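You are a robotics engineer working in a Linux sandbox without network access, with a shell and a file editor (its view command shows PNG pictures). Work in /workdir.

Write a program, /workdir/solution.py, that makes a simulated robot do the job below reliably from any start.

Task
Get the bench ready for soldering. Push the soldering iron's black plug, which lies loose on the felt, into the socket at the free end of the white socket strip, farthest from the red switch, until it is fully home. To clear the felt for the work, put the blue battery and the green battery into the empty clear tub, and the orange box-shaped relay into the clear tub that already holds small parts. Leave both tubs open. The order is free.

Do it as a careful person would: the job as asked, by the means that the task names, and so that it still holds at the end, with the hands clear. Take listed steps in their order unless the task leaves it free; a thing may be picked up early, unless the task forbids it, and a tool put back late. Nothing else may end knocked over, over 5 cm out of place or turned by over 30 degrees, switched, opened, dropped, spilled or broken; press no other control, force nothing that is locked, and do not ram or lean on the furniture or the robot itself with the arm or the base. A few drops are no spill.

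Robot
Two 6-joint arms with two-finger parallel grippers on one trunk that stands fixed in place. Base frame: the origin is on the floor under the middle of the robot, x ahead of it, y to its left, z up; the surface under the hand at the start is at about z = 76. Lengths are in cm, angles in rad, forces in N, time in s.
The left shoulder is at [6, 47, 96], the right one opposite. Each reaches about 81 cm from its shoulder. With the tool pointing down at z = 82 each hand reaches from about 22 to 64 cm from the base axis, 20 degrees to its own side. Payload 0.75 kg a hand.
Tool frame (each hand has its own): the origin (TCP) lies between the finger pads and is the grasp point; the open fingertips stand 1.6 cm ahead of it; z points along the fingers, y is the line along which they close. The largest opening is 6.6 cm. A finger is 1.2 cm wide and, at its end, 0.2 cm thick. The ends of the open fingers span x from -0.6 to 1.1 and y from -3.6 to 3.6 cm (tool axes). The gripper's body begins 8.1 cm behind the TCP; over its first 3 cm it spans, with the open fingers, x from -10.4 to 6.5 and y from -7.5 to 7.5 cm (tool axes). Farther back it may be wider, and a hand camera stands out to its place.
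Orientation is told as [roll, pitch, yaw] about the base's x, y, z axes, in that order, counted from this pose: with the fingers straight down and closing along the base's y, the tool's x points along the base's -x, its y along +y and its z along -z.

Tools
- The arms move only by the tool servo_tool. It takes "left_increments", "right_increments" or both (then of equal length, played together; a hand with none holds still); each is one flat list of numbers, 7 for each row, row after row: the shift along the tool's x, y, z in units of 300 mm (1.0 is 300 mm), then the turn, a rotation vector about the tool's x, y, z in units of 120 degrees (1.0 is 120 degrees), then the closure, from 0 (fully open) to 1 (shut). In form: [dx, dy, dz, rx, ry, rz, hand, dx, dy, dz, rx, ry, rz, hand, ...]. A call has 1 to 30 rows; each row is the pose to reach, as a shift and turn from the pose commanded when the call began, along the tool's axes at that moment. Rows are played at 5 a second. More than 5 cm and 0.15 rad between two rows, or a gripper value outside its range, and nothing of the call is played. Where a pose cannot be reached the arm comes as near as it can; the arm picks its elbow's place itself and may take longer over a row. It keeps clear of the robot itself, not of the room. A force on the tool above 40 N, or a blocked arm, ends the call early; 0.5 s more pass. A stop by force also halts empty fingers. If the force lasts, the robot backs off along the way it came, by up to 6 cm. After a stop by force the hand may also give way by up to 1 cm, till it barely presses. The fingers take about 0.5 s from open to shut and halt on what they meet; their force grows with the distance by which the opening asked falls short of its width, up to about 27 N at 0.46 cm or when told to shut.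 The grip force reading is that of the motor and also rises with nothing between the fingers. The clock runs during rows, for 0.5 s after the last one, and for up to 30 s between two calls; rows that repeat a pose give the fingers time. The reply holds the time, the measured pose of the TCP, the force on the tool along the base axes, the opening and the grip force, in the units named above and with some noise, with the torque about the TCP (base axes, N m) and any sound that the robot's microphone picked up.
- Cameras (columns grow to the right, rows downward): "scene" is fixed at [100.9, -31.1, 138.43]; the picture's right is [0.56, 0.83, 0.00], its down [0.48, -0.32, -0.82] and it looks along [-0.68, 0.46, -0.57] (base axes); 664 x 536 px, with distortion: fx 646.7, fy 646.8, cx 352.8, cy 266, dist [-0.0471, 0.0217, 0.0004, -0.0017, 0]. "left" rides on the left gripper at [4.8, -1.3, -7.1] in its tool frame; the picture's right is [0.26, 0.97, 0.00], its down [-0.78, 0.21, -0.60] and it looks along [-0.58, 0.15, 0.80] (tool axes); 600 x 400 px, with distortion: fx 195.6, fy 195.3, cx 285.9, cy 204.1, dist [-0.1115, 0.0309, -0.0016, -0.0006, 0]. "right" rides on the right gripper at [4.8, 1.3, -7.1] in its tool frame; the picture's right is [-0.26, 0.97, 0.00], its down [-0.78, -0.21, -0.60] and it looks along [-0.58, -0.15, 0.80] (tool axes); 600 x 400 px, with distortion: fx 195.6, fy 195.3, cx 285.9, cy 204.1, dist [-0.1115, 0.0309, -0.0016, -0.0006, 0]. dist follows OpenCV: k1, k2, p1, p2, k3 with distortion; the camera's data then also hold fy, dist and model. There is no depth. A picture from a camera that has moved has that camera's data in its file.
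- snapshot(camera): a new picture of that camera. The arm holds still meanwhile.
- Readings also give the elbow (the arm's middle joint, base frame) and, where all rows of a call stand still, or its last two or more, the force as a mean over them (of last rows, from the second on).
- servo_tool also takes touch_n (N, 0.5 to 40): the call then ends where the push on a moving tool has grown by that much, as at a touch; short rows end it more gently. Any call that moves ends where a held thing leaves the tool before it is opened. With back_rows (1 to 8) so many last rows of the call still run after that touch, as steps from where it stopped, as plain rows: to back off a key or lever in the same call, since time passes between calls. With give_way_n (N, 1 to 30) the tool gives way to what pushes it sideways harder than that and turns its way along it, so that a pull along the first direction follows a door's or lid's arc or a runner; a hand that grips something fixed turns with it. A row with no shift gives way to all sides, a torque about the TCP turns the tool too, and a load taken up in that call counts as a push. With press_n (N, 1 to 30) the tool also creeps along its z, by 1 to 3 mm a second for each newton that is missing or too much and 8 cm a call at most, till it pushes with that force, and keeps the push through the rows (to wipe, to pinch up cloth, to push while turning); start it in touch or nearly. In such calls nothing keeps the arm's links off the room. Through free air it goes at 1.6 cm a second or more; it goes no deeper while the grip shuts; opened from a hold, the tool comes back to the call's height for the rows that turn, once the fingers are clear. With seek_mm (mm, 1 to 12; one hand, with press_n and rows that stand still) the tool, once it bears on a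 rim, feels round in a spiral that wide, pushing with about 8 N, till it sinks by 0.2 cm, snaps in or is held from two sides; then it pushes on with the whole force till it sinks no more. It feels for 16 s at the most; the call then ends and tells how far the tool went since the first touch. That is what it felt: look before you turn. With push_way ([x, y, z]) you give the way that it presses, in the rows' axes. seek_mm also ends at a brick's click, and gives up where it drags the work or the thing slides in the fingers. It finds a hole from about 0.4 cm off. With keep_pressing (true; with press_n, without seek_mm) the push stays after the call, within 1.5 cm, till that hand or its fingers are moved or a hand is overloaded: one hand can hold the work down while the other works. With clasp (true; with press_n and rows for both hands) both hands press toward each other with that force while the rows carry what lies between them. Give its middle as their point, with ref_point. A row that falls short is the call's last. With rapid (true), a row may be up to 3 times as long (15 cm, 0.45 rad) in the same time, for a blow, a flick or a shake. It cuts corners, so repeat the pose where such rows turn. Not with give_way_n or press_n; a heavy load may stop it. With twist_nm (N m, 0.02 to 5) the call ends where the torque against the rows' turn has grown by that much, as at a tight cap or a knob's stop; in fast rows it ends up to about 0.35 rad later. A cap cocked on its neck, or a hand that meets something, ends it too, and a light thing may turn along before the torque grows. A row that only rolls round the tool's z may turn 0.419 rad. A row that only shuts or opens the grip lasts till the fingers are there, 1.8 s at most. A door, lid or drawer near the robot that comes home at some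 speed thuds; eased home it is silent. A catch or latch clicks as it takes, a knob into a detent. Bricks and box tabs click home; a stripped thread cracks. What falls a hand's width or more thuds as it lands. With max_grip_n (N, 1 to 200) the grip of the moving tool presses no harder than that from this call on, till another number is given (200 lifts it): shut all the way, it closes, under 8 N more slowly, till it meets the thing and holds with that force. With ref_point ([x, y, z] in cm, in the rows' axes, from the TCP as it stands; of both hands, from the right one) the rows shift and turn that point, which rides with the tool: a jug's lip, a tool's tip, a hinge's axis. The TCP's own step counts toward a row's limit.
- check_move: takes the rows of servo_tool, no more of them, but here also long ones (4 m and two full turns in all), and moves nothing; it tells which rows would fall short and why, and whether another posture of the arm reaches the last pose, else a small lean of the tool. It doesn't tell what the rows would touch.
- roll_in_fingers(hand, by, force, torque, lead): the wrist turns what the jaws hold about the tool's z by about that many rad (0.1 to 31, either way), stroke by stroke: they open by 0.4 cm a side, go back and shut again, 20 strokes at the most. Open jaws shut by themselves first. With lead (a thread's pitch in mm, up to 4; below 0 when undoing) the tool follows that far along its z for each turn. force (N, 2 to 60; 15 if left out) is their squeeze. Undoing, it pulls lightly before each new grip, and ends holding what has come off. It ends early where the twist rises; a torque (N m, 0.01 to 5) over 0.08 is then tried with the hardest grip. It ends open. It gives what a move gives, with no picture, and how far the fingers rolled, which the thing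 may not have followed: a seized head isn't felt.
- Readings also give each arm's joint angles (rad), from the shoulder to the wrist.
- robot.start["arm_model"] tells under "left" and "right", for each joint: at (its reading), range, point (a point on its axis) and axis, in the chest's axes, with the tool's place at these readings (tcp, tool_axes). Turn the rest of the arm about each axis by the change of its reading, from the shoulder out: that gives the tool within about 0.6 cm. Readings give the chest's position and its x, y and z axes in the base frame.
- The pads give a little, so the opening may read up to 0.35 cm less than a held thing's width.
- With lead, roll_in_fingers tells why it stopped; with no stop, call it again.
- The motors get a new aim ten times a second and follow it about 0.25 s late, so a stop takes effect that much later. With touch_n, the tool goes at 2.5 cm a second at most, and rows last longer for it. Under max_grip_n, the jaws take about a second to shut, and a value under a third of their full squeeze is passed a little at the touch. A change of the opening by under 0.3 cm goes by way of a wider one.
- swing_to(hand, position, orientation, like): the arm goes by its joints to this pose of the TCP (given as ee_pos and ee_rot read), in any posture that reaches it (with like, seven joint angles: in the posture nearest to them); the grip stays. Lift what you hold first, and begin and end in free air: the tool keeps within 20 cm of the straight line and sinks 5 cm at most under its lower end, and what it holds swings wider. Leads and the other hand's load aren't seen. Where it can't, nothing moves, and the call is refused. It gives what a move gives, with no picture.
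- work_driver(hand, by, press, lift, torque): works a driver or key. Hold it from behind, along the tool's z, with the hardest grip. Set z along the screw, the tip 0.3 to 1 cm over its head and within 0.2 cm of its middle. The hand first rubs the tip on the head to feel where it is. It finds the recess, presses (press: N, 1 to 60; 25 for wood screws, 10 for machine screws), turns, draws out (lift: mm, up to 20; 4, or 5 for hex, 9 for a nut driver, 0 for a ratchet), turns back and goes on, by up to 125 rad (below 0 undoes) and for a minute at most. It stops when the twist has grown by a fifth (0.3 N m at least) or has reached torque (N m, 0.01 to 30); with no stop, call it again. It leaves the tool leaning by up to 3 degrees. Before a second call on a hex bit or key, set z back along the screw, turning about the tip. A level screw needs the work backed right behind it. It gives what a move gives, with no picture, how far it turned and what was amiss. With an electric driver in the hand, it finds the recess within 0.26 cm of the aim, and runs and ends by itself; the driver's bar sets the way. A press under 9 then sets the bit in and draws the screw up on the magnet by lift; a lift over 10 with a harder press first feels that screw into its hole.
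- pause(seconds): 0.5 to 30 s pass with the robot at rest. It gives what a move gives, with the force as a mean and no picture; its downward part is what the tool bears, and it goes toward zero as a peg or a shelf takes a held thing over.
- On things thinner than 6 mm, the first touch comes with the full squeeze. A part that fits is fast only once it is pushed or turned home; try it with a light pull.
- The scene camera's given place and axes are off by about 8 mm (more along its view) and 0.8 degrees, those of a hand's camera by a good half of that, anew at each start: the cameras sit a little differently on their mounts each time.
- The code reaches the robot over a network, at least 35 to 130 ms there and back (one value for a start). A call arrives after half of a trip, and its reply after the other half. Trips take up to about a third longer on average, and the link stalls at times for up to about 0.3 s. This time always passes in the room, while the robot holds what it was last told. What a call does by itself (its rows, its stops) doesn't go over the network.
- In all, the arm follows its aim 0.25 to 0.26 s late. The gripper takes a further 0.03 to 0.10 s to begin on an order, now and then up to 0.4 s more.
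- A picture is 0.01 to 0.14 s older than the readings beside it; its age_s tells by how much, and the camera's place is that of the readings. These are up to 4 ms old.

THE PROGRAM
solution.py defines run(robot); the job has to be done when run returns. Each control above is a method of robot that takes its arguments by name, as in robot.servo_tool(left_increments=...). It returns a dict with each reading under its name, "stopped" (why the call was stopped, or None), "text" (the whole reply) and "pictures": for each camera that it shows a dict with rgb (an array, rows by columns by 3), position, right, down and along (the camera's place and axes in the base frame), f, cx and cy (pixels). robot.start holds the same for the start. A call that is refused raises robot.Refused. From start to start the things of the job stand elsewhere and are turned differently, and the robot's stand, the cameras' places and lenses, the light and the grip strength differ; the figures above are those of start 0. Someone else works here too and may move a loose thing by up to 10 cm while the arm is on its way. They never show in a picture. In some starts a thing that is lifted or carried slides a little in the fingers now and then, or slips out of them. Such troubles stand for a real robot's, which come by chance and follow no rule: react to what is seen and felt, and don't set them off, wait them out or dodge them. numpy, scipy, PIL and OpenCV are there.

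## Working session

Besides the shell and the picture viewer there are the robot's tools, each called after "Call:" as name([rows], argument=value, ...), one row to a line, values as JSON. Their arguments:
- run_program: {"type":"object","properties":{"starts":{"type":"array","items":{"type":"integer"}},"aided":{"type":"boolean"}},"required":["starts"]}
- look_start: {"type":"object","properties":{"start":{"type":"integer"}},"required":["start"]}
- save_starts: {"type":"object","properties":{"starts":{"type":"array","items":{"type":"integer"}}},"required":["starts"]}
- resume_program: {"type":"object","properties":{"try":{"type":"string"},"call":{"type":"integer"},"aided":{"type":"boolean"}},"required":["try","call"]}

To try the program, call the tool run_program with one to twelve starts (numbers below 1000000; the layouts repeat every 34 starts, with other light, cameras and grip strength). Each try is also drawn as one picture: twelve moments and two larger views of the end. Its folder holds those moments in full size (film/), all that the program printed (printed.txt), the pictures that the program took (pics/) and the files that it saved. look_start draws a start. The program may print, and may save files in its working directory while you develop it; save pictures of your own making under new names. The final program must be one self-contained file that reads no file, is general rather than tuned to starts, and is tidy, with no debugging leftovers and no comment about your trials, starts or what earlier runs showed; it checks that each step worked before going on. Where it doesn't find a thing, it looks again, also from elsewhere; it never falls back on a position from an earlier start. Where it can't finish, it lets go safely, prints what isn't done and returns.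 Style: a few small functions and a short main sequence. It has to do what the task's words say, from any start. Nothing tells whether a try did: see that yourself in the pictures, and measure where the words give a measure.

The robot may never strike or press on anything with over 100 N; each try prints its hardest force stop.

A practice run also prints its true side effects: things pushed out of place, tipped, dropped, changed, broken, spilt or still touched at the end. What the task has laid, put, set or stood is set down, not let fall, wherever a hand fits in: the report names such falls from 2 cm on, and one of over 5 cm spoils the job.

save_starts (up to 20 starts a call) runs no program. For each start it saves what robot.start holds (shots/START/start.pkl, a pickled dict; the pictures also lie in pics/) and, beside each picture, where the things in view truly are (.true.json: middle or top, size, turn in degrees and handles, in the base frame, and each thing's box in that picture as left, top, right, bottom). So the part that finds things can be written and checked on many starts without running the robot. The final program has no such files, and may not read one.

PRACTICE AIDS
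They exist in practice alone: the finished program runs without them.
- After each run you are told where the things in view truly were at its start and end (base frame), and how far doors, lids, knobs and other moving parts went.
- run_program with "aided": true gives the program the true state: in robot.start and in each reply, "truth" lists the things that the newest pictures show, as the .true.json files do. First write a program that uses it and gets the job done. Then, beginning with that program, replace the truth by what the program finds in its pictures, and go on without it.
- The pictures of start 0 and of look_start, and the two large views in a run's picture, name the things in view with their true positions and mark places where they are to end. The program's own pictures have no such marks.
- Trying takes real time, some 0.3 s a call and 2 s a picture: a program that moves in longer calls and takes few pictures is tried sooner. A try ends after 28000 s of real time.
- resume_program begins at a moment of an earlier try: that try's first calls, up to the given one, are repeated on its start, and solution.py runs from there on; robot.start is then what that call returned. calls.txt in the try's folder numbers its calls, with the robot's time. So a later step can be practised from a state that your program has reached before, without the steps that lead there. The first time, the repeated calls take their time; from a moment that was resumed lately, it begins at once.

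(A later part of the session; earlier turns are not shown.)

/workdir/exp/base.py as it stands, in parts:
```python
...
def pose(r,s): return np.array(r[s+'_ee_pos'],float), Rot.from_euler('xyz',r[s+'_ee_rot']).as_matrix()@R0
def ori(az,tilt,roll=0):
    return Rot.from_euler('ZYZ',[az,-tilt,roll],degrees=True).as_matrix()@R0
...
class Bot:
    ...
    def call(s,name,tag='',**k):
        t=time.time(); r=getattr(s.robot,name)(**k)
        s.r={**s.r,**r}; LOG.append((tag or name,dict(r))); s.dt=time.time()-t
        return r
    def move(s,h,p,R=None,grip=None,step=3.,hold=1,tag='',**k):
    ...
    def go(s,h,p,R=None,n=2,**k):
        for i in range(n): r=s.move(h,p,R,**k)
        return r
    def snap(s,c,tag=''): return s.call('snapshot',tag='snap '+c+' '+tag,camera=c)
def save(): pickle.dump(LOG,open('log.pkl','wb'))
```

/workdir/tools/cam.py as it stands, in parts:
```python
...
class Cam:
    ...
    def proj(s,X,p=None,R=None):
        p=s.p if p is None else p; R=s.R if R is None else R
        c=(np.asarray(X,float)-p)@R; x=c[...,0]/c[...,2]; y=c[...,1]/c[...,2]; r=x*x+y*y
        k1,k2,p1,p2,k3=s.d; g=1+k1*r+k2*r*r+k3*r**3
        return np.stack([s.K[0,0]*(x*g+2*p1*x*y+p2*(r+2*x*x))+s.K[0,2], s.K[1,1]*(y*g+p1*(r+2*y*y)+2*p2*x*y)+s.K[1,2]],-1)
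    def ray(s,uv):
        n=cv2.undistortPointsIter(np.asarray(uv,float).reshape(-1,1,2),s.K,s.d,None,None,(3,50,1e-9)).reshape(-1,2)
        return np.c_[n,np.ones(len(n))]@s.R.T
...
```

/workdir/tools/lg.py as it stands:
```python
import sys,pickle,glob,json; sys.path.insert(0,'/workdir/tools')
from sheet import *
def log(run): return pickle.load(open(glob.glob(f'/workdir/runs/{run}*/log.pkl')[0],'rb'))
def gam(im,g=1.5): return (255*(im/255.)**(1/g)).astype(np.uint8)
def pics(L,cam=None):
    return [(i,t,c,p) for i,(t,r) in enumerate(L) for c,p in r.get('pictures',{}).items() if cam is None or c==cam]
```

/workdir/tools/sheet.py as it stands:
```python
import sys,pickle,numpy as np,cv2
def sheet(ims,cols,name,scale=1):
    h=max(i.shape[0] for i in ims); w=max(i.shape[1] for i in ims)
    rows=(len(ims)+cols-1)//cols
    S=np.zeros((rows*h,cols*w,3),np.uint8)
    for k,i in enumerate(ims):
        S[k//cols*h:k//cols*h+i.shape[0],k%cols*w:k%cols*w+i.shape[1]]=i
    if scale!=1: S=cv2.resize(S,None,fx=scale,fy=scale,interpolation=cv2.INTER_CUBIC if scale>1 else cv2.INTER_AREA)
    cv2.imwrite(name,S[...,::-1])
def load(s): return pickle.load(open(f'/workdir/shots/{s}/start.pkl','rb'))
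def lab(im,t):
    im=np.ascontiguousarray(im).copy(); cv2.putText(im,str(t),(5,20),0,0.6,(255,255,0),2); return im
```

View /workdir/view/a.png

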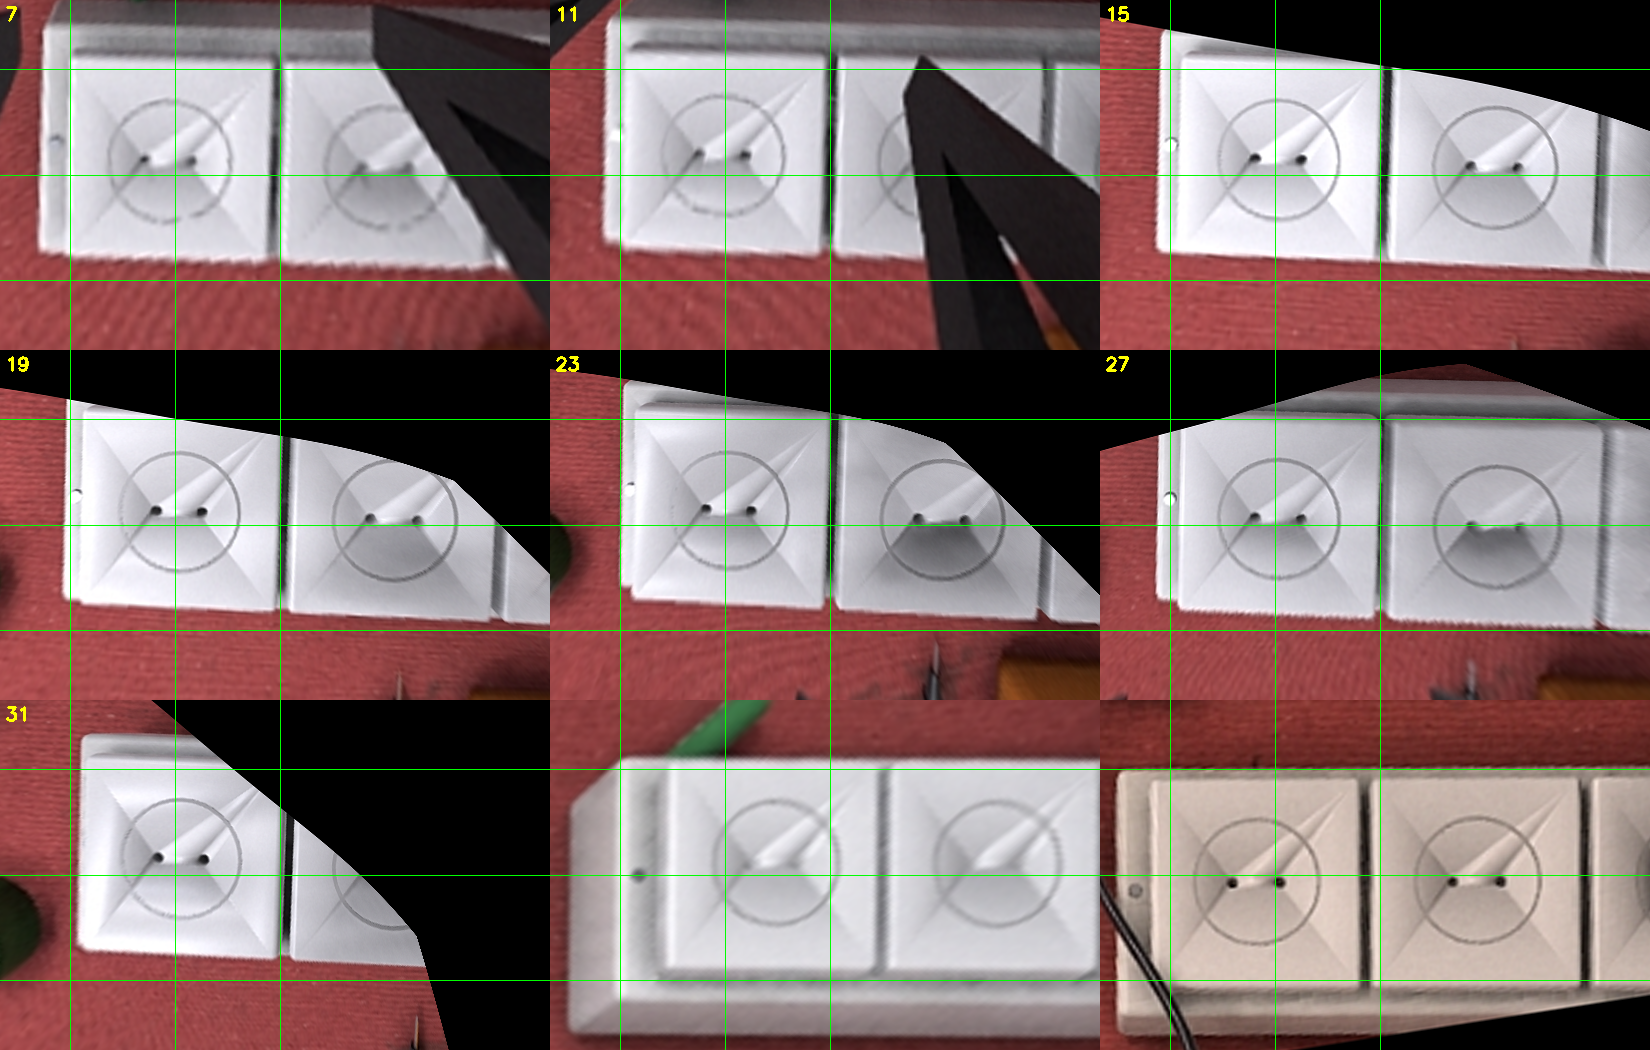

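View /workdir/view/b.png

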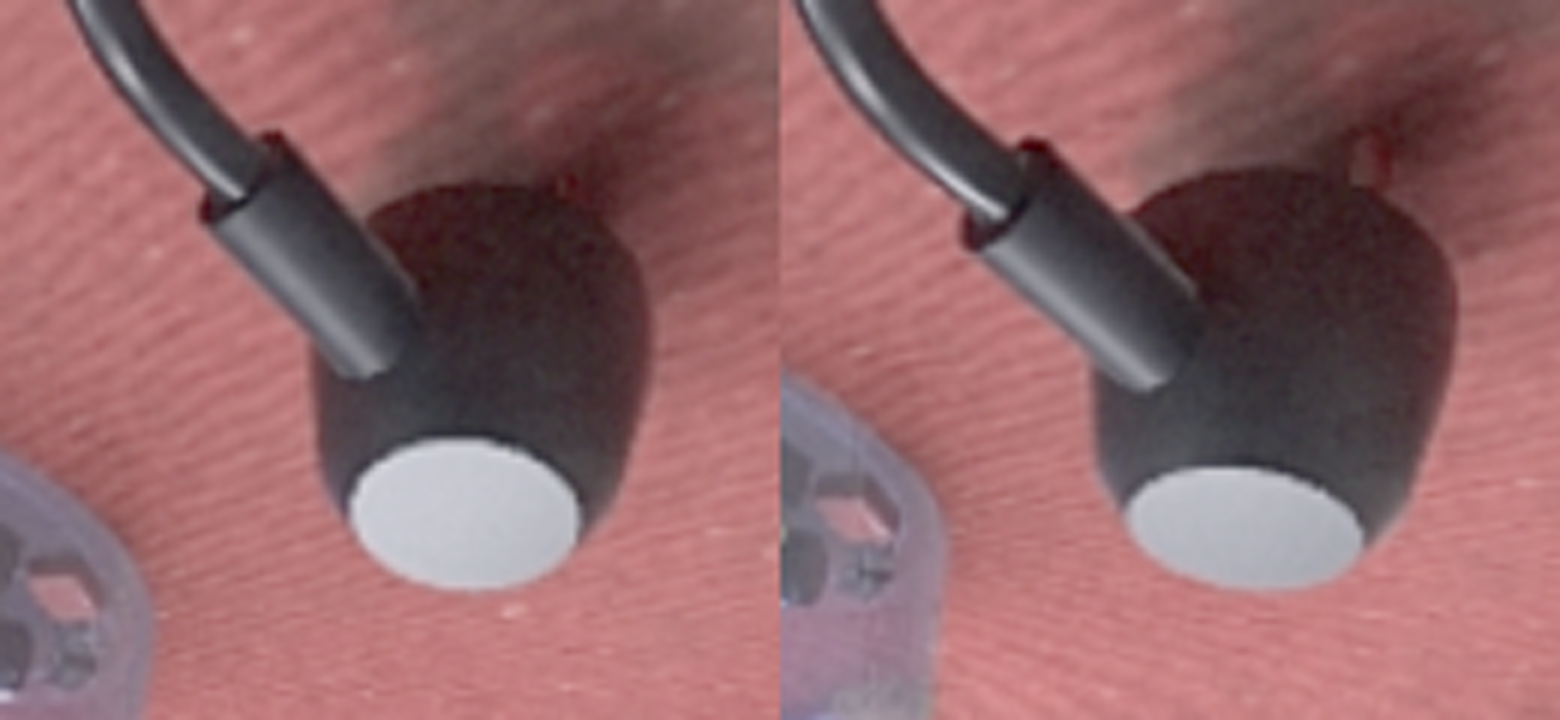

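```bash
cd /workdir
cat > tools/strip.py <<'E'
from cam import *
def ring_points(c,p,R,cen,rad,rng,n=72):
    g=c.rgb.astype(np.float32).mean(2)
    a=np.arange(n)*2*np.pi/n; u=np.c_[np.cos(a),np.sin(a),0*a]
    t=np.arange(-rng-.25,rng+.251,.02)
    X=cen+u[:,None]*(rad+t)[None,:,None]
    uv=c.proj(X,p,R)
    ok=((uv[...,0]>1)&(uv[...,0]<598)&(uv[...,1]>1)&(uv[...,1]<398)&(((X-p)@R)[...,2]>1)).all(1)
    I=ndi.map_coordinates(g,[uv[...,1],uv[...,0]],order=3)
    I=ndi.gaussian_filter1d(I,2,axis=1)
    k=10
    ridge=np.minimum(I[:,:-2*k],I[:,2*k:])-I[:,k:-k]; r2=(I[:,:-2*k]+I[:,2*k:])/2-I[:,k:-k]
    out=[]
    for i in np.where(ok)[0]:
        j=np.argmax(np.where(ridge[i]>0,r2[i],0))
        if 0<j<ridge.shape[1]-1 and ridge[i,j]>0.03*I[i,j+k] and I[i,j+k]>50:
            a_,b_,c_=r2[i,j-1:j+2]; d=np.clip(0.5*(a_-c_)/(a_-2*b_+c_+1e-9),-1,1)
            out.append(c.proj(cen+u[i]*(rad+t[j+k]+d*.02),p,R))
    return np.array(out).reshape(-1,2)
def fit_strip(c,S,p=None,R=None,rad=2.5,pitch=8.8,rngs=(1.,.5,.25,.15)):
    p=c.p if p is None else p; R=c.R if R is None else R
    cens=[np.array(S,float),np.array(S)+[0,pitch,0]]
    for rng in rngs:
        pts=[ring_points(c,p,R,ce,rad,rng) for ce in cens]
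        rays=[c.ray(q)@c.R if len(q) else np.zeros((0,3)) for q in pts]
        def res(x):
            R1=Rot.from_rotvec(x[3:]).as_matrix()@R; p1=cens[0]+Rot.from_rotvec(x[3:]).apply(p-cens[0])+x[:3]
            o=[]
            for ce,ry,q in zip(cens,rays,pts):
                if not len(q): continue
                w=ry@R1.T; X=p1+w*((ce[2]-p1[2])/w[:,2:]); d=X-ce; u=d/np.linalg.norm(d,axis=1)[:,None]
                Y=ce+u*rad; T=np.c_[-u[:,1],u[:,0],0*u[:,0]]
                a=c.proj(Y,p1,R1); t=c.proj(Y+T*.01,p1,R1)-a; t/=np.linalg.norm(t,axis=1)[:,None]
                o.append((q-a)[:,0]*t[:,1]-(q-a)[:,1]*t[:,0])
            return np.r_[np.concatenate(o),x[:3]*.1,x[3:]*1]
        s=least_squares(res,np.zeros(6),loss='cauchy',f_scale=max(.3,rng*2))
        x=s.x; p=cens[0]+Rot.from_rotvec(x[3:]).apply(p-cens[0])+x[:3]; R=Rot.from_rotvec(x[3:]).as_matrix()@R
    f=s.fun[:-6]
    return p,R,np.median(abs(f)),[len(q) for q in pts],(abs(f)<.6).sum()
E
python3 -c "
import sys; sys.path.insert(0,'tools')
from lg import *; from strip import *
np.set_printoptions(precision=2,suppress=True)
L=log('003')
for rad in (2.45,2.48,2.5,2.52,2.55):
  print(rad)
  for i in [7,11,15,19,23,27,31,34,36]:
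    c=Cam(L[i][1]['pictures']['left'])
    p,R,e,n,k=fit_strip(c,[65,19,80],c.p+[.6,0,0],rad=rad)
    tcp=np.array(L[i-1][1]['left_ee_pos']); t2=p+R@c.R.T@(tcp-c.p)
    print(i,p-c.p,t2-tcp,np.degrees(Rot.from_matrix(R@c.R.T).as_rotvec()),round(e,3),n,k)
"
```

```text
2.45
7 [ 0.32 -0.11  0.16] [0.32 0.   0.18] [-0.15 -0.26  1.55] 0.116 [69, 49] 118
11 [ 0.21 -0.08  0.06] [0.34 0.01 0.14] [-0.34 -0.86  1.44] 0.106 [63, 22] 85
15 [ 0.19 -0.07  0.2 ] [0.29 0.08 0.32] [-0.95 -0.62  1.54] 0.105 [70, 71] 141
19 [ 0.17 -0.09  0.22] [0.26 0.05 0.33] [-0.95 -0.55  1.52] 0.14 [66, 56] 112
23 [ 0.11 -0.11  0.27] [0.2  0.05 0.38] [-1.04 -0.52  1.6 ] 0.163 [60, 57] 113
27 [-0.02 -0.14  0.18] [-0.01 -0.04  0.24] [-1.11 -0.58  1.18] 0.12 [71, 72] 142
31 [ 0.12 -0.21  0.19] [0.41 0.03 0.3 ] [-0.34 -0.71  2.54] 0.212 [70, 20] 83
34 [ 0.15 -0.1   0.2 ] [0.26 0.04 0.31] [-0.94 -0.63  1.58] 0.143 [63, 71] 129
36 [ 0.17 -0.1   0.17] [0.26 0.04 0.26] [-0.93 -0.43  1.5 ] 0.131 [69, 58] 117
2.48
7 [-0.09  0.03 -0.06] [0.05 0.09 0.05] [-0.43 -1.35  1.29] 0.103 [69, 48] 117
11 [-0.07  0.11 -0.28] [ 0.2   0.11 -0.09] [-0.75 -2.05  1.09] 0.09 [64, 23] 87
15 [-0.14 -0.02  0.09] [0.02 0.11 0.35] [-1.09 -1.66  1.46] 0.079 [70, 71] 141
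19 [-0.06 -0.09  0.13] [0.1  0.05 0.37] [-1.01 -1.55  1.53] 0.107 [66, 56] 120
23 [-0.03 -0.1   0.14] [0.11 0.06 0.37] [-1.04 -1.41  1.55] 0.121 [60, 58] 114
27 [-0.17 -0.1   0.17] [-0.13 -0.03  0.31] [-1.32 -1.12  1.02] 0.11 [71, 72] 143
31 [ 0.09 -0.    0.07] [0.34 0.12 0.31] [-1.11 -1.25  1.8 ] 0.162 [70, 19] 85
34 [-0.03 -0.09  0.11] [0.13 0.05 0.34] [-0.98 -1.49  1.55] 0.112 [65, 71] 134
36 [-0.08 -0.08  0.08] [0.08 0.05 0.31] [-1.02 -1.47  1.49] 0.118 [69, 58] 127
2.5
7 [-0.36  0.14 -0.19] [-0.13  0.16 -0.03] [-0.62 -2.02  1.11] 0.122 [69, 48] 117
11 [-0.22  0.28 -0.48] [ 0.13  0.21 -0.21] [-1.15 -2.7   0.78] 0.137 [63, 23] 86
15 [-0.35 -0.01  0.02] [-0.15  0.11  0.37] [-1.12 -2.3   1.44] 0.134 [70, 71] 139
19 [-0.2  -0.07  0.09] [-0.01  0.07  0.41] [-1.08 -2.1   1.53] 0.189 [66, 56] 107
23 [-0.11 -0.1   0.06] [0.05 0.05 0.37] [-1.05 -1.97  1.5 ] 0.2 [60, 58] 104
27 [-0.27 -0.08  0.17] [-0.21 -0.03  0.35] [-1.44 -1.45  0.93] 0.142 [71, 72] 138
31 [0.09 0.14 0.05] [0.3  0.19 0.35] [-1.56 -1.38  1.3 ] 0.246 [69, 19] 74
34 [-0.14 -0.05  0.08] [0.05 0.06 0.38] [-1.09 -1.94  1.49] 0.207 [65, 72] 120
36 [-0.23 -0.08  0.03] [-0.04  0.05  0.34] [-1.06 -2.08  1.51] 0.189 [69, 59] 113
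2.52
7 [-0.62  0.22 -0.32] [-0.3   0.21 -0.11] [-0.79 -2.69  0.94] 0.186 [70, 48] 117
11 [-0.34  0.44 -0.65] [ 0.07  0.3  -0.33] [-1.51 -3.26  0.48] 0.173 [63, 23] 82
15 [-0.52  0.01 -0.02] [-0.29  0.12  0.4 ] [-1.19 -2.81  1.4 ] 0.168 [70, 71] 120
19 [-0.31 -0.03  0.07] [-0.1   0.09  0.46] [-1.24 -2.51  1.48] 0.219 [66, 57] 87
23 [-0.19 -0.11  0.  ] [-0.    0.04  0.38] [-1.04 -2.41  1.5 ] 0.233 [60, 57] 87
27 [-0.36 -0.05  0.18] [-0.28 -0.02  0.4 ] [-1.58 -1.71  0.83] 0.181 [71, 72] 119
31 [ 0.06  0.27 -0.03] [0.24 0.24 0.36] [-2.06 -1.78  0.77] 0.334 [69, 21] 63
34 [-0.24  0.    0.08] [-0.03  0.09  0.42] [-1.28 -2.27  1.37] 0.255 [65, 72] 107
36 [-0.37 -0.07 -0.  ] [-0.14  0.06  0.38] [-1.13 -2.57  1.51] 0.232 [69, 61] 94
2.55
7 [-0.94  0.31 -0.48] [-0.52  0.26 -0.19] [-0.96 -3.5   0.76] 0.258 [70, 48] 106
11 [-0.49  0.63 -0.85] [-0.01  0.4  -0.46] [-1.98 -3.91  0.07] 0.188 [63, 23] 71
15 [-0.75  0.05 -0.06] [-0.49  0.15  0.45] [-1.33 -3.43  1.33] 0.212 [70, 71] 100
19 [-0.48  0.02  0.05] [-0.23  0.12  0.53] [-1.43 -3.14  1.42] 0.338 [66, 57] 79
23 [-0.3  -0.1  -0.07] [-0.08  0.05  0.39] [-1.08 -3.03  1.49] 0.353 [59, 57] 73
27 [-0.49 -0.02  0.21] [-0.39 -0.02  0.47] [-1.78 -2.05  0.68] 0.24 [71, 72] 106
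31 [-0.01  0.21  0.39] [0.19 0.3  0.6 ] [-1.   -1.03  1.43] 0.149 [70, 14] 68
34 [-0.37  0.1   0.1 ] [-0.14  0.14  0.51] [-1.61 -2.65  1.12] 0.31 [65, 72] 87
36 [-0.53  0.01 -0.  ] [-0.28  0.1   0.47] [-1.39 -3.1   1.37] 0.333 [69, 61] 85
```

```bash
cd /workdir; cat >> exp/base.py <<'E'
def thing(r,name): 
    return [t for t in r['truth'] if t['name']==name]
def show(b,name='soldering iron plug'):
    for t in thing(b.r,name): print('   TRUE',t['centre'],t['yaw'],t['tilt'],t['foot_top_z'])
    return thing(b.r,name)[0] if thing(b.r,name) else None
def wrap(a,m=360): return (a+m/2)%m-m/2
E
cat > exp/e2.py <<'E'
def run(robot):
    b=Bot(robot); h='left'
    try:
        t=show(b); S=np.array(thing(b.r,'socket')[0]['centre']); S[2]=80
        c=t['yaw']-90; P=np.array(t['centre']); lean=35
        azp=np.degrees(np.arctan2(P[1]-47,P[0]-6)); azs=np.degrees(np.arctan2(S[1]-47,S[0]-6))
        d=wrap(c-(azp-azs),180); ap=azp+d/2; as_=azs-d/2
        print('az',ap,as_,'psi',wrap(c-ap))
        G=P+[0,0,0.7]; R=ori(ap,lean)
        b.go(h,G+[0,0,12]-4*R[:,2],R); b.snap(h)
        b.go(h,G-6*R[:,2],R,n=3); b.snap(h)
        b.go(h,G-3*R[:,2],R,n=2,step=1); b.snap(h)
        b.go(h,G,R,n=3,step=.7); b.snap(h); show(b)
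        p,R1=pose(b.r,h); b.move(h,p,R1,grip=1,hold=4); b.snap(h); show(b); b.snap('scene')
        b.go(h,G+[0,0,8],R,step=1.5); b.snap(h); show(b)
        R=ori(as_,lean); G=S+[0,0,2.8]
        b.go(h,G+[0,0,4],R,step=1.5); b.snap(h); t=show(b)
        b.go(h,G+[0,0,1.5],R,step=1); b.snap(h); t=show(b); b.snap('scene')
        for i in range(4):
            p,R1=pose(b.r,h); dy=wrap(90-t['yaw'],180)
            b.move(h,p+S+[0,0,2.1+.5]-t['centre'],Rot.from_euler('z',dy,degrees=True).as_matrix()@R1); t=show(b)
        b.snap(h)
        p,R1=pose(b.r,h)
        r=b.call('servo_tool',left_increments=[0,0,0,0,0,0,1]*3,press_n=20,seek_mm=4,push_way=list(R1.T@[0,0,-1])); print(r['text']); show(b); b.snap(h); b.snap('scene')
        p,R1=pose(b.r,h); b.move(h,p,R1,grip=0.1,hold=3); show(b); b.snap(h)
        b.go(h,p-6*R1[:,2],R1); show(b); b.snap(h)
    finally: save()
E
cat exp/base.py exp/e2.py > solution.py
```

```text
(no output)
```

Call:
run_program(starts=[19,7], aided=true)

```text
start 19: the program ran to its end; ended at 46 s after 40 calls; force stops 0; side effects: none; picture: runs/004_start19/film.png
truly, at the start (base frame, cm): soldering iron plug middle [53.1, 9.2, 78.1], turned 83.0 degrees; socket middle [65.0, 19.0, 79.6], turned 90.0 degrees; penlight battery middle [33.3, -6.3, 76.7], turned 121.0 degrees; lidded spare tub middle [41.2, 9.9, 78.7], turned 152.0 degrees; penlight battery middle [51.1, 2.3, 76.7], turned -69.0 degrees; orange power relay middle [38.9, -6.9, 77.0], turned 152.0 degrees; clear parts tub middle [49.0, -11.0, 78.8], turned 90.0 degrees; small yellow transformer middle [46.4, -10.2, 77.0], turned 55.0 degrees; dark green capacitor middle [47.1, -8.5, 77.0], turned 90.0 degrees; blue relay middle [49.1, -11.1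, 78.3], turned -128.0 degrees; pale yellow disc capacitor middle [48.5, -8.9, 77.6], turned 109.0 degrees; black capacitor middle [47.3, -13.3, 77.0], turned -145.0 degrees; dark purple capacitor middle [48.1, -10.8, 77.0], turned 140.0 degrees; dark grey inductor middle [48.7, -8.8, 76.9], turned 90.0 degrees; long black capacitor middle [49.9, -11.5, 77.0], turned 142.0 degrees; red film capacitor middle [50.1, -8.1, 76.7], turned 160.0 degrees
truly, at the end (base frame, cm): soldering iron plug middle [65.5, 18.7, 81.7], turned 75.0 degrees; socket middle [65.0, 19.0, 79.6], turned 90.0 degrees; penlight battery middle [33.3, -6.3, 76.7], turned 121.0 degrees; lidded spare tub middle [41.2, 9.9, 78.7], turned 152.0 degrees; penlight battery middle [51.1, 2.3, 76.7], turned -69.0 degrees; orange power relay middle [38.9, -6.9, 77.0], turned 152.0 degrees; clear parts tub middle [49.0, -11.0, 78.8], turned 90.0 degrees; fume fan plug middle [64.2, 36.6, 80.4], turned -90.0 degrees; insulating tape middle [72.0, 5.0, 76.9], turned 90.0 degrees; black test probe middle [81.5, 30.5, 76.5], turned 0.0 degrees; bench mains switch middle [65.0, 45.1, 79.7], turned to -12.0 degrees (shut -12.0, open 12.0); multimeter dial middle [84.0, 38.0, 79.5], turned to 0.0 degrees (shut 0.0, open 180.0); orange multimeter middle [83.5, 38.0, 78.1], turned 90.0 degrees; fume fan cord middle [52.9, 47.1, 77.0]; red film capacitor middle [50.1, -8.1, 76.7], turned 160.0 degrees; solder wire reel middle [64.8, -8.7, 77.4], turned 70.0 degrees
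truly, parts that move: bench mains switch turns from -12 (shut) to 12 (open) degrees: -12 at the start, -12 to -12 on the way, -12 at the end; multimeter dial turns from 0 (shut) to 180 (open) degrees: 0 at the start, 0 to 0 on the way, 0 at the end
 0.07] [-0.1  0.1  0.1] F [-15.3, 7.5, 1.6] w 3.27 None [] 1.9s
   TRUE [65.2, 19.3, 86.2] 87.0 2 [84.0, 88.4]
 t 24.7 goal [65.  19.  84.3] err [ 0.28 -0.07  0.46] [-0.4 -0.5  0.2] F [3.8, -2.5, 5.2] w 3.27 None [] 2.0s
 t 25.7 goal [65.  19.  84.3] err [ 0.02 -0.01 -0.04] [-0.  -0.2 -0.5] F [0.3, -0.3, 4.5] w 3.27 None [] 1.3s
   TRUE [65.1, 19.4, 83.6] 87.0 1 [81.4, 85.8]
 t 26.8 goal [64.92 18.59 83.26] err [0.11 0.11 0.06] [-0.1 -0.2  0.1] F [4.6, -1.6, 4.9] w 3.25 None [] 1.3s
   TRUE [65.1, 19.1, 82.7] 90.0 1 [80.5, 84.9]
 t 27.8 goal [64.93 18.6  83.22] err [-0.01  0.02 -0.12] [0.1 0.2 0.1] F [-4.3, 2.8, 3.2] w 3.25 None [] 1.2s
   TRUE [65.0, 19.0, 82.5] 90.0 2 [80.3, 84.6]
 t 28.8 goal [64.92 18.62 83.2 ] err [-0.02 -0.   -0.14] [ 0.   0.1 -0. ] F [2.3, -0.3, 3.8] w 3.25 None [] 0.9s
   TRUE [65.0, 19.0, 82.4] 90.0 2 [80.2, 84.6]
 t 30.0 goal [64.9  18.62 83.26] err [-0.07  0.06 -0.28] [ 0.1  0.1 -0.1] F [0.9, -1.1, 1.2] w 3.25 None [] 1.1s
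   TRUE [64.9, 19.0, 82.3] 90.0 2 [80.2, 84.5]
time_s: 40.5
left_ee_pos: [65.73, 18.43, 81.89]
left_ee_rot: [-0.023, -0.649, -0.428]
left_ft_force: [17.5, -7.7, 1.4]
left_mean force: [-1.7, 1.38, 12.55]
left_torque: [0.04, 0.49, -0.05]
left_width: 3.1
left_grip_force: 16.8
left_joint angles: [0.442, 0.883, 0.0, 1.124, 0.03, 0.487, -0.014]
left_elbow: [30.4, 35.5, 110.51]
right_ee_pos: [27.71, -8.29, 107.44]
right_ee_rot: [-0.01, 0.004, 0.004]
right_ft_force: [4.0, 4.1, 4.8]
right_mean force: [0.65, 1.0, 0.35]
right_torque: [-0.23, 0.17, 0.01]
right_width: 6.6
right_grip_force: 0.0
right_joint angles: [1.059, 0.316, 0.0, 1.094, 0.0, 1.742, 1.056]
right_elbow: [13.29, -33.89, 122.71]
left joints allow a turn about the tool's z of: [2.967, -2.967]
the left tool went since the first touch: [0.63, -0.12, -0.8]
chest position: [-0.0, 0.01, 95.99]
chest axes: [[1.0, 0.0, 0.0002], [0.0, 1.0, 0.0], [-0.0002, 0.0, 1.0]]
stopped in row 3 (left hand): it sank and bears again, or is held from two sides; the commanded pose is now the measured one
   TRUE [65.7, 18.8, 81.4] 89.0 33 [78.1, 84.6]
 t 43.1 goal [65.73 18.43 81.89] err [ 0.05 -0.02  0.01] [-0.  -0.3  0. ] F [11.8, -5.1, 0.4] w 5.9 None [] 1.8s
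   TRUE [65.5, 18.7, 81.7] 75.0 26 [78.5, 84.8]
 t 44.5 goal [62.49 20.06 86.67] err [-0.35 -0.   -1.47] [ 0.7  1.5 -0. ] F [20.9, -10.8, -5.3] w 5.9 None [] 0.7s
 t 45.5 goal [62.49 20.06 86.67] err [-0.06  0.03 -0.06] [ 0.2  0.4 -0.2] F [16.6, -9.0, -6.0] w 5.9 None [] 0.5s
   TRUE [65.5, 18.7, 81.7] 75.0 26 [78.5, 84.8]

start 7: the program ran to its end; ended at 53 s after 40 calls; force stops 0; side effects: none; picture: runs/004_start7/film.png
truly, at the start (base frame, cm): soldering iron plug middle [44.9, -0.9, 78.1], turned -102.0 degrees; socket middle [65.0, 19.0, 79.6], turned 90.0 degrees; penlight battery middle [54.4, -2.1, 76.7], turned -60.0 degrees; lidded spare tub middle [35.0, 14.7, 78.7], turned 107.0 degrees; penlight battery middle [58.8, 13.9, 76.7], turned -74.0 degrees; orange power relay middle [36.7, -19.7, 77.0], turned 130.0 degrees; clear parts tub middle [49.0, -11.0, 78.8], turned 90.0 degrees; small yellow transformer middle [46.4, -10.2, 77.0], turned 55.0 degrees; blue relay middle [49.1, -11.1, 78.3], turned -128.0 degrees; pale yellow disc capacitor middle [48.5, -8.9, 77.6], turned 109.0 degrees; black capacitor middle [47.3, -13.3, 77.0], turned -145.0 degrees; dark purple capacitor middle [48.1, -10.8, 77.0], turned 140.0 degrees; long black capacitor middle [49.9, -11.5, 77.0], turned 142.0 degrees; black transistor middle [49.0, -13.8, 76.6], turned 140.0 degrees; red film capacitor middle [50.1, -8.1, 76.7], turned 160.0 degrees; small black capacitor middle [50.9, -11.8, 76.9], turned 86.0 degrees
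truly, at the end (base frame, cm): soldering iron plug middle [55.9, 17.9, 79.6], turned -24.0 degrees; socket middle [65.0, 19.0, 79.6], turned 90.0 degrees; penlight battery middle [54.4, -2.1, 76.7], turned -60.0 degrees; lidded spare tub middle [35.0, 14.7, 78.7], turned 107.0 degrees; penlight battery middle [58.8, 13.9, 76.7], turned -74.0 degrees; orange power relay middle [36.7, -19.7, 77.0], turned 130.0 degrees; clear parts tub middle [49.0, -11.0, 78.8], turned 90.0 degrees; fume fan plug middle [64.2, 36.6, 80.4], turned -90.0 degrees; insulating tape middle [72.0, 5.0, 76.9], turned 90.0 degrees; black test probe middle [81.5, 30.5, 76.5], turned 0.0 degrees; multimeter dial middle [84.0, 38.0, 79.5], turned to 0.0 degrees (shut 0.0, open 180.0); orange multimeter middle [83.5, 38.0, 78.1], turned 90.0 degrees; fume fan cord middle [52.9, 47.1, 77.0]; small yellow transformer middle [46.4, -10.2, 77.0], turned 55.0 degrees; blue relay middle [49.1, -11.1, 78.3], turned -128.0 degrees; pale yellow disc capacitor middle [48.5, -8.9, 77.6], turned 109.0 degrees
truly, parts that move: multimeter dial turns from 0 (shut) to 180 (open) degrees: 0 at the start, 0 to 0 on the way, 0 at the end
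 -0.52  2.17] [-2.5 -0.7 -0.1] F [-22.2, 8.8, -0.2] w 3.39 None [] 7.3s
 t 24.2 goal [65.  19.  86.8] err [0.11 0.15 0.15] [ 0.2 -0.   0.2] F [-11.9, 5.9, 2.5] w 3.39 None [] 2.0s
   TRUE [64.8, 19.0, 86.2] -96.0 3 [84.0, 88.4]
 t 25.6 goal [65.  19.  84.3] err [ 0.22 -0.08  0.51] [-0.4 -0.7 -0.2] F [2.6, -1.4, 5.3] w 3.39 None [] 2.2s
 t 26.6 goal [65.  19.  84.3] err [ 0.06 -0.02 -0.13] [-0.1 -0.  -0.2] F [-6.4, 2.8, 3.0] w 3.39 None [] 1.4s
   TRUE [64.8, 18.9, 83.5] -96.0 3 [81.2, 85.8]
 t 27.7 goal [65.26 19.08 83.27] err [0.05 0.08 0.12] [ 0.4 -0.2  0.1] F [4.3, -1.3, 5.0] w 3.39 None [] 1.5s
   TRUE [65.0, 19.0, 82.7] -90.0 3 [80.4, 84.9]
 t 28.7 goal [65.31 19.16 83.29] err [-0.06 -0.03 -0.08] [-0.  -0.  -0.1] F [4.7, -1.1, 5.0] w 3.39 None [] 1.2s
   TRUE [65.0, 19.0, 82.5] -90.0 3 [80.2, 84.8]
 t 29.7 goal [65.25 19.13 83.31] err [-0.01  0.   -0.14] [0.1 0.1 0.1] F [-4.0, 2.2, 3.3] w 3.39 None [] 0.7s
   TRUE [64.9, 19.0, 82.5] -90.0 3 [80.2, 84.7]
 t 30.6 goal [65.34 19.13 83.27] err [-0.13  0.01 -0.11] [-0.1  0.  -0.1] F [-17.9, 8.4, 3.7] w 3.39 None [] 0.7s
   TRUE [64.9, 19.0, 82.4] -90.0 3 [80.2, 84.7]
time_s: 48.3
left_ee_pos: [65.49, 19.15, 82.78]
left_ee_rot: [-0.002, -0.649, -0.489]
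left_ft_force: [0.3, -4.3, 10.7]
left_mean force: [-0.13, 0.03, 11.42]
left_torque: [-0.02, -0.36, 0.04]
left_width: 3.39
left_grip_force: 29.9
left_joint angles: [0.426, 0.848, 0.0, 1.159, 0.084, 0.489, -0.126]
left_elbow: [30.1, 36.1, 111.42]
right_ee_pos: [34.1, -9.57, 103.57]
right_ee_rot: [-0.009, 0.005, 0.0]
right_ft_force: [0.8, 0.4, 0.6]
right_mean force: [0.38, 0.51, 0.11]
right_torque: [0.0, 0.01, 0.0]
right_width: 6.61
right_grip_force: 0.1
right_joint angles: [0.927, 0.396, 0.0, 1.101, 0.0, 1.655, 0.925]
right_elbow: [16.3, -33.31, 121.4]
left joints allow a turn about the tool's z of: [2.967, -3.142]
the left tool went since the first touch: [0.13, 0.12, -0.04]
chest position: [-0.03, 0.01, 96.0]
chest axes: [[1.0, 0.0, 0.0003], [0.0, 1.0, 0.0001], [-0.0003, -0.0001, 1.0]]
   TRUE [65.2, 19.0, 82.1] -92.0 5 [79.8, 84.5]
 t 50.0 goal [65.49 19.15 82.78] err [-0.16  0.57 -1.07] [0.5 1.2 0.5] F [1.9, -2.4, 6.9] w 5.92 None [] 2.8s
   TRUE [63.3, 19.7, 82.3] -81.0 32 [79.1, 85.5]
 t 51.4 goal [62.29 20.86 87.56] err [-0.51  0.66 -3.05] [1.5 2.6 1.6] F [18.7, -6.7, -6.6] w 5.92 None [] 2.3s
 t 52.6 goal [62.29 20.86 87.56] err [-0.18  0.12 -0.45] [ 0.5  0.5 -0. ] F [-0.8, 1.0, -8.4] w 5.92 None [] 1.9s
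   TRUE [55.9, 17.9, 79.5] -24.0 30 [76.4, 82.7]
```

```bash
cd /workdir; cut -c1-150 runs/004_start19/printed.txt | head -24;  python3 -c "
import sys; sys.path.insert(0,'tools')
from lg import *
ims=[]
for r in ['004_start19','004_start7']:
    L=log(r)
    P=pics(L,'left')
    ims+=[lab(gam(p['rgb'],1.4)[0:260,150:450],i) for i,t,c,p in P[3:]][:10]
sheet(ims,5,'view/a.png',1.3)
"
```

```text
   TRUE [53.1, 9.2, 78.1] 83.0 1 [76.0, 80.2]
az -35.56830702708065 -28.568307027080653 psi 28.568307027080664
 t 2.8 goal [51.23 10.53 94.08] err [-0.36  0.07  0.09] [ 0.1  0.6 -0.2] F [-14.7, 10.7, 0.0] w 6.6 None [] 1.4s
 t 3.7 goal [51.23 10.53 94.08] err [-0.01 -0.06  0.01] [-0.2  0.1  0. ] F [-14.5, 10.2, -0.1] w 6.6 None [] 0.4s
 t 5.6 goal [50.3  11.2  83.71] err [ 0.54 -0.31  0.6 ] [-0.7 -0.6  0.1] F [1.5, -2.4, 5.7] w 6.6 None [] 0.9s
 t 6.5 goal [50.3  11.2  83.71] err [ 0.12  0.06 -0.05] [-0.1 -0.1  0.2] F [-1.2, 2.0, 3.4] w 6.6 None [] 0.8s
 t 7.5 goal [50.3  11.2  83.71] err [ 0.07  0.05 -0.09] [-0.  -0.1  0.2] F [0.7, 1.3, 4.5] w 6.6 None [] 0.5s
 t 8.9 goal [51.7  10.2  81.26] err [-0.51  0.31 -0.39] [ 0.7  0.8 -0.3] F [-12.2, 9.9, 5.6] w 6.6 None [] 0.6s
 t 10.1 goal [51.7  10.2  81.26] err [0.05 0.06 0.05] [ 0.1 -0.2  0.2] F [-11.6, 11.4, 5.0] w 6.6 None [] 0.6s
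 t 12.0 goal [53.1  9.2 78.8] err [-0.03 -0.35  0.03] [-0.1  0.1 -0.2] F [-13.5, 11.2, 3.9] w 6.6 None [] 0.8s
 t 13.0 goal [53.1  9.2 78.8] err [ 0.22 -0.07  0.03] [-0.2  0.1  0. ] F [-2.4, 2.1, 3.8] w 6.6 None [] 0.8s
 t 13.9 goal [53.1  9.2 78.8] err [ 0.16  0.02 -0.11] [-0. -0.  0.] F [7.1, -4.2, 2.6] w 6.6 None [] 0.5s
   TRUE [53.1, 9.2, 78.1] 83.0 1 [76.0, 80.2]
 t 15.8 goal [53.26  9.22 78.69] err [-0.01  0.01 -0.02] [ 0.1 -0.1  0. ] F [4.5, -2.4, 2.5] w 3.27 None [] 1.5s
   TRUE [53.4, 9.6, 78.1] 80.0 1 [75.9, 80.3]
 t 17.9 goal [53.1  9.2 86.8] err [-0.65  0.64 -2.72] [1.9 2.  0.3] F [-1.3, 1.8, -10.7] w 3.27 None [] 2.5s
 t 19.1 goal [53.1  9.2 86.8] err [-0.12 -0.12  0.08] [-0.2 -0.  -0.4] F [-1.6, 1.3, -9.5] w 3.27 None [] 1.5s
   TRUE [53.1, 9.5, 86.2] 80.0 2 [84.0, 88.4]
 t 22.1 goal [65.  19.  86.8] err [ 0.19 -0.42  2.72] [-1.6 -1.8 -0. ] F [-24.2, 9.5, -1.0] w 3.27 None [] 4.1s
 t 23.3 goal [65.  19.  86.8] err [ 0.07 -0.03  0.07] [-0.1  0.1  0.1] F [-15.3, 7.5, 1.6] w 3.27 None [] 1.9s
   TRUE [65.2, 19.3, 86.2] 87.0 2 [84.0, 88.4]
 t 24.7 goal [65.  19.  84.3] err [ 0.28 -0.07  0.46] [-0.4 -0.5  0.2] F [3.8, -2.5, 5.2] w 3.27 None [] 2.0s
 t 25.7 goal [65.  19.  84.3] err [ 0.02 -0.01 -0.04] [-0.  -0.2 -0.5] F [0.3, -0.3, 4.5] w 3.27 None [] 1.3s
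   TRUE [65.1, 19.4, 83.6] 87.0 1 [81.4, 85.8]
```

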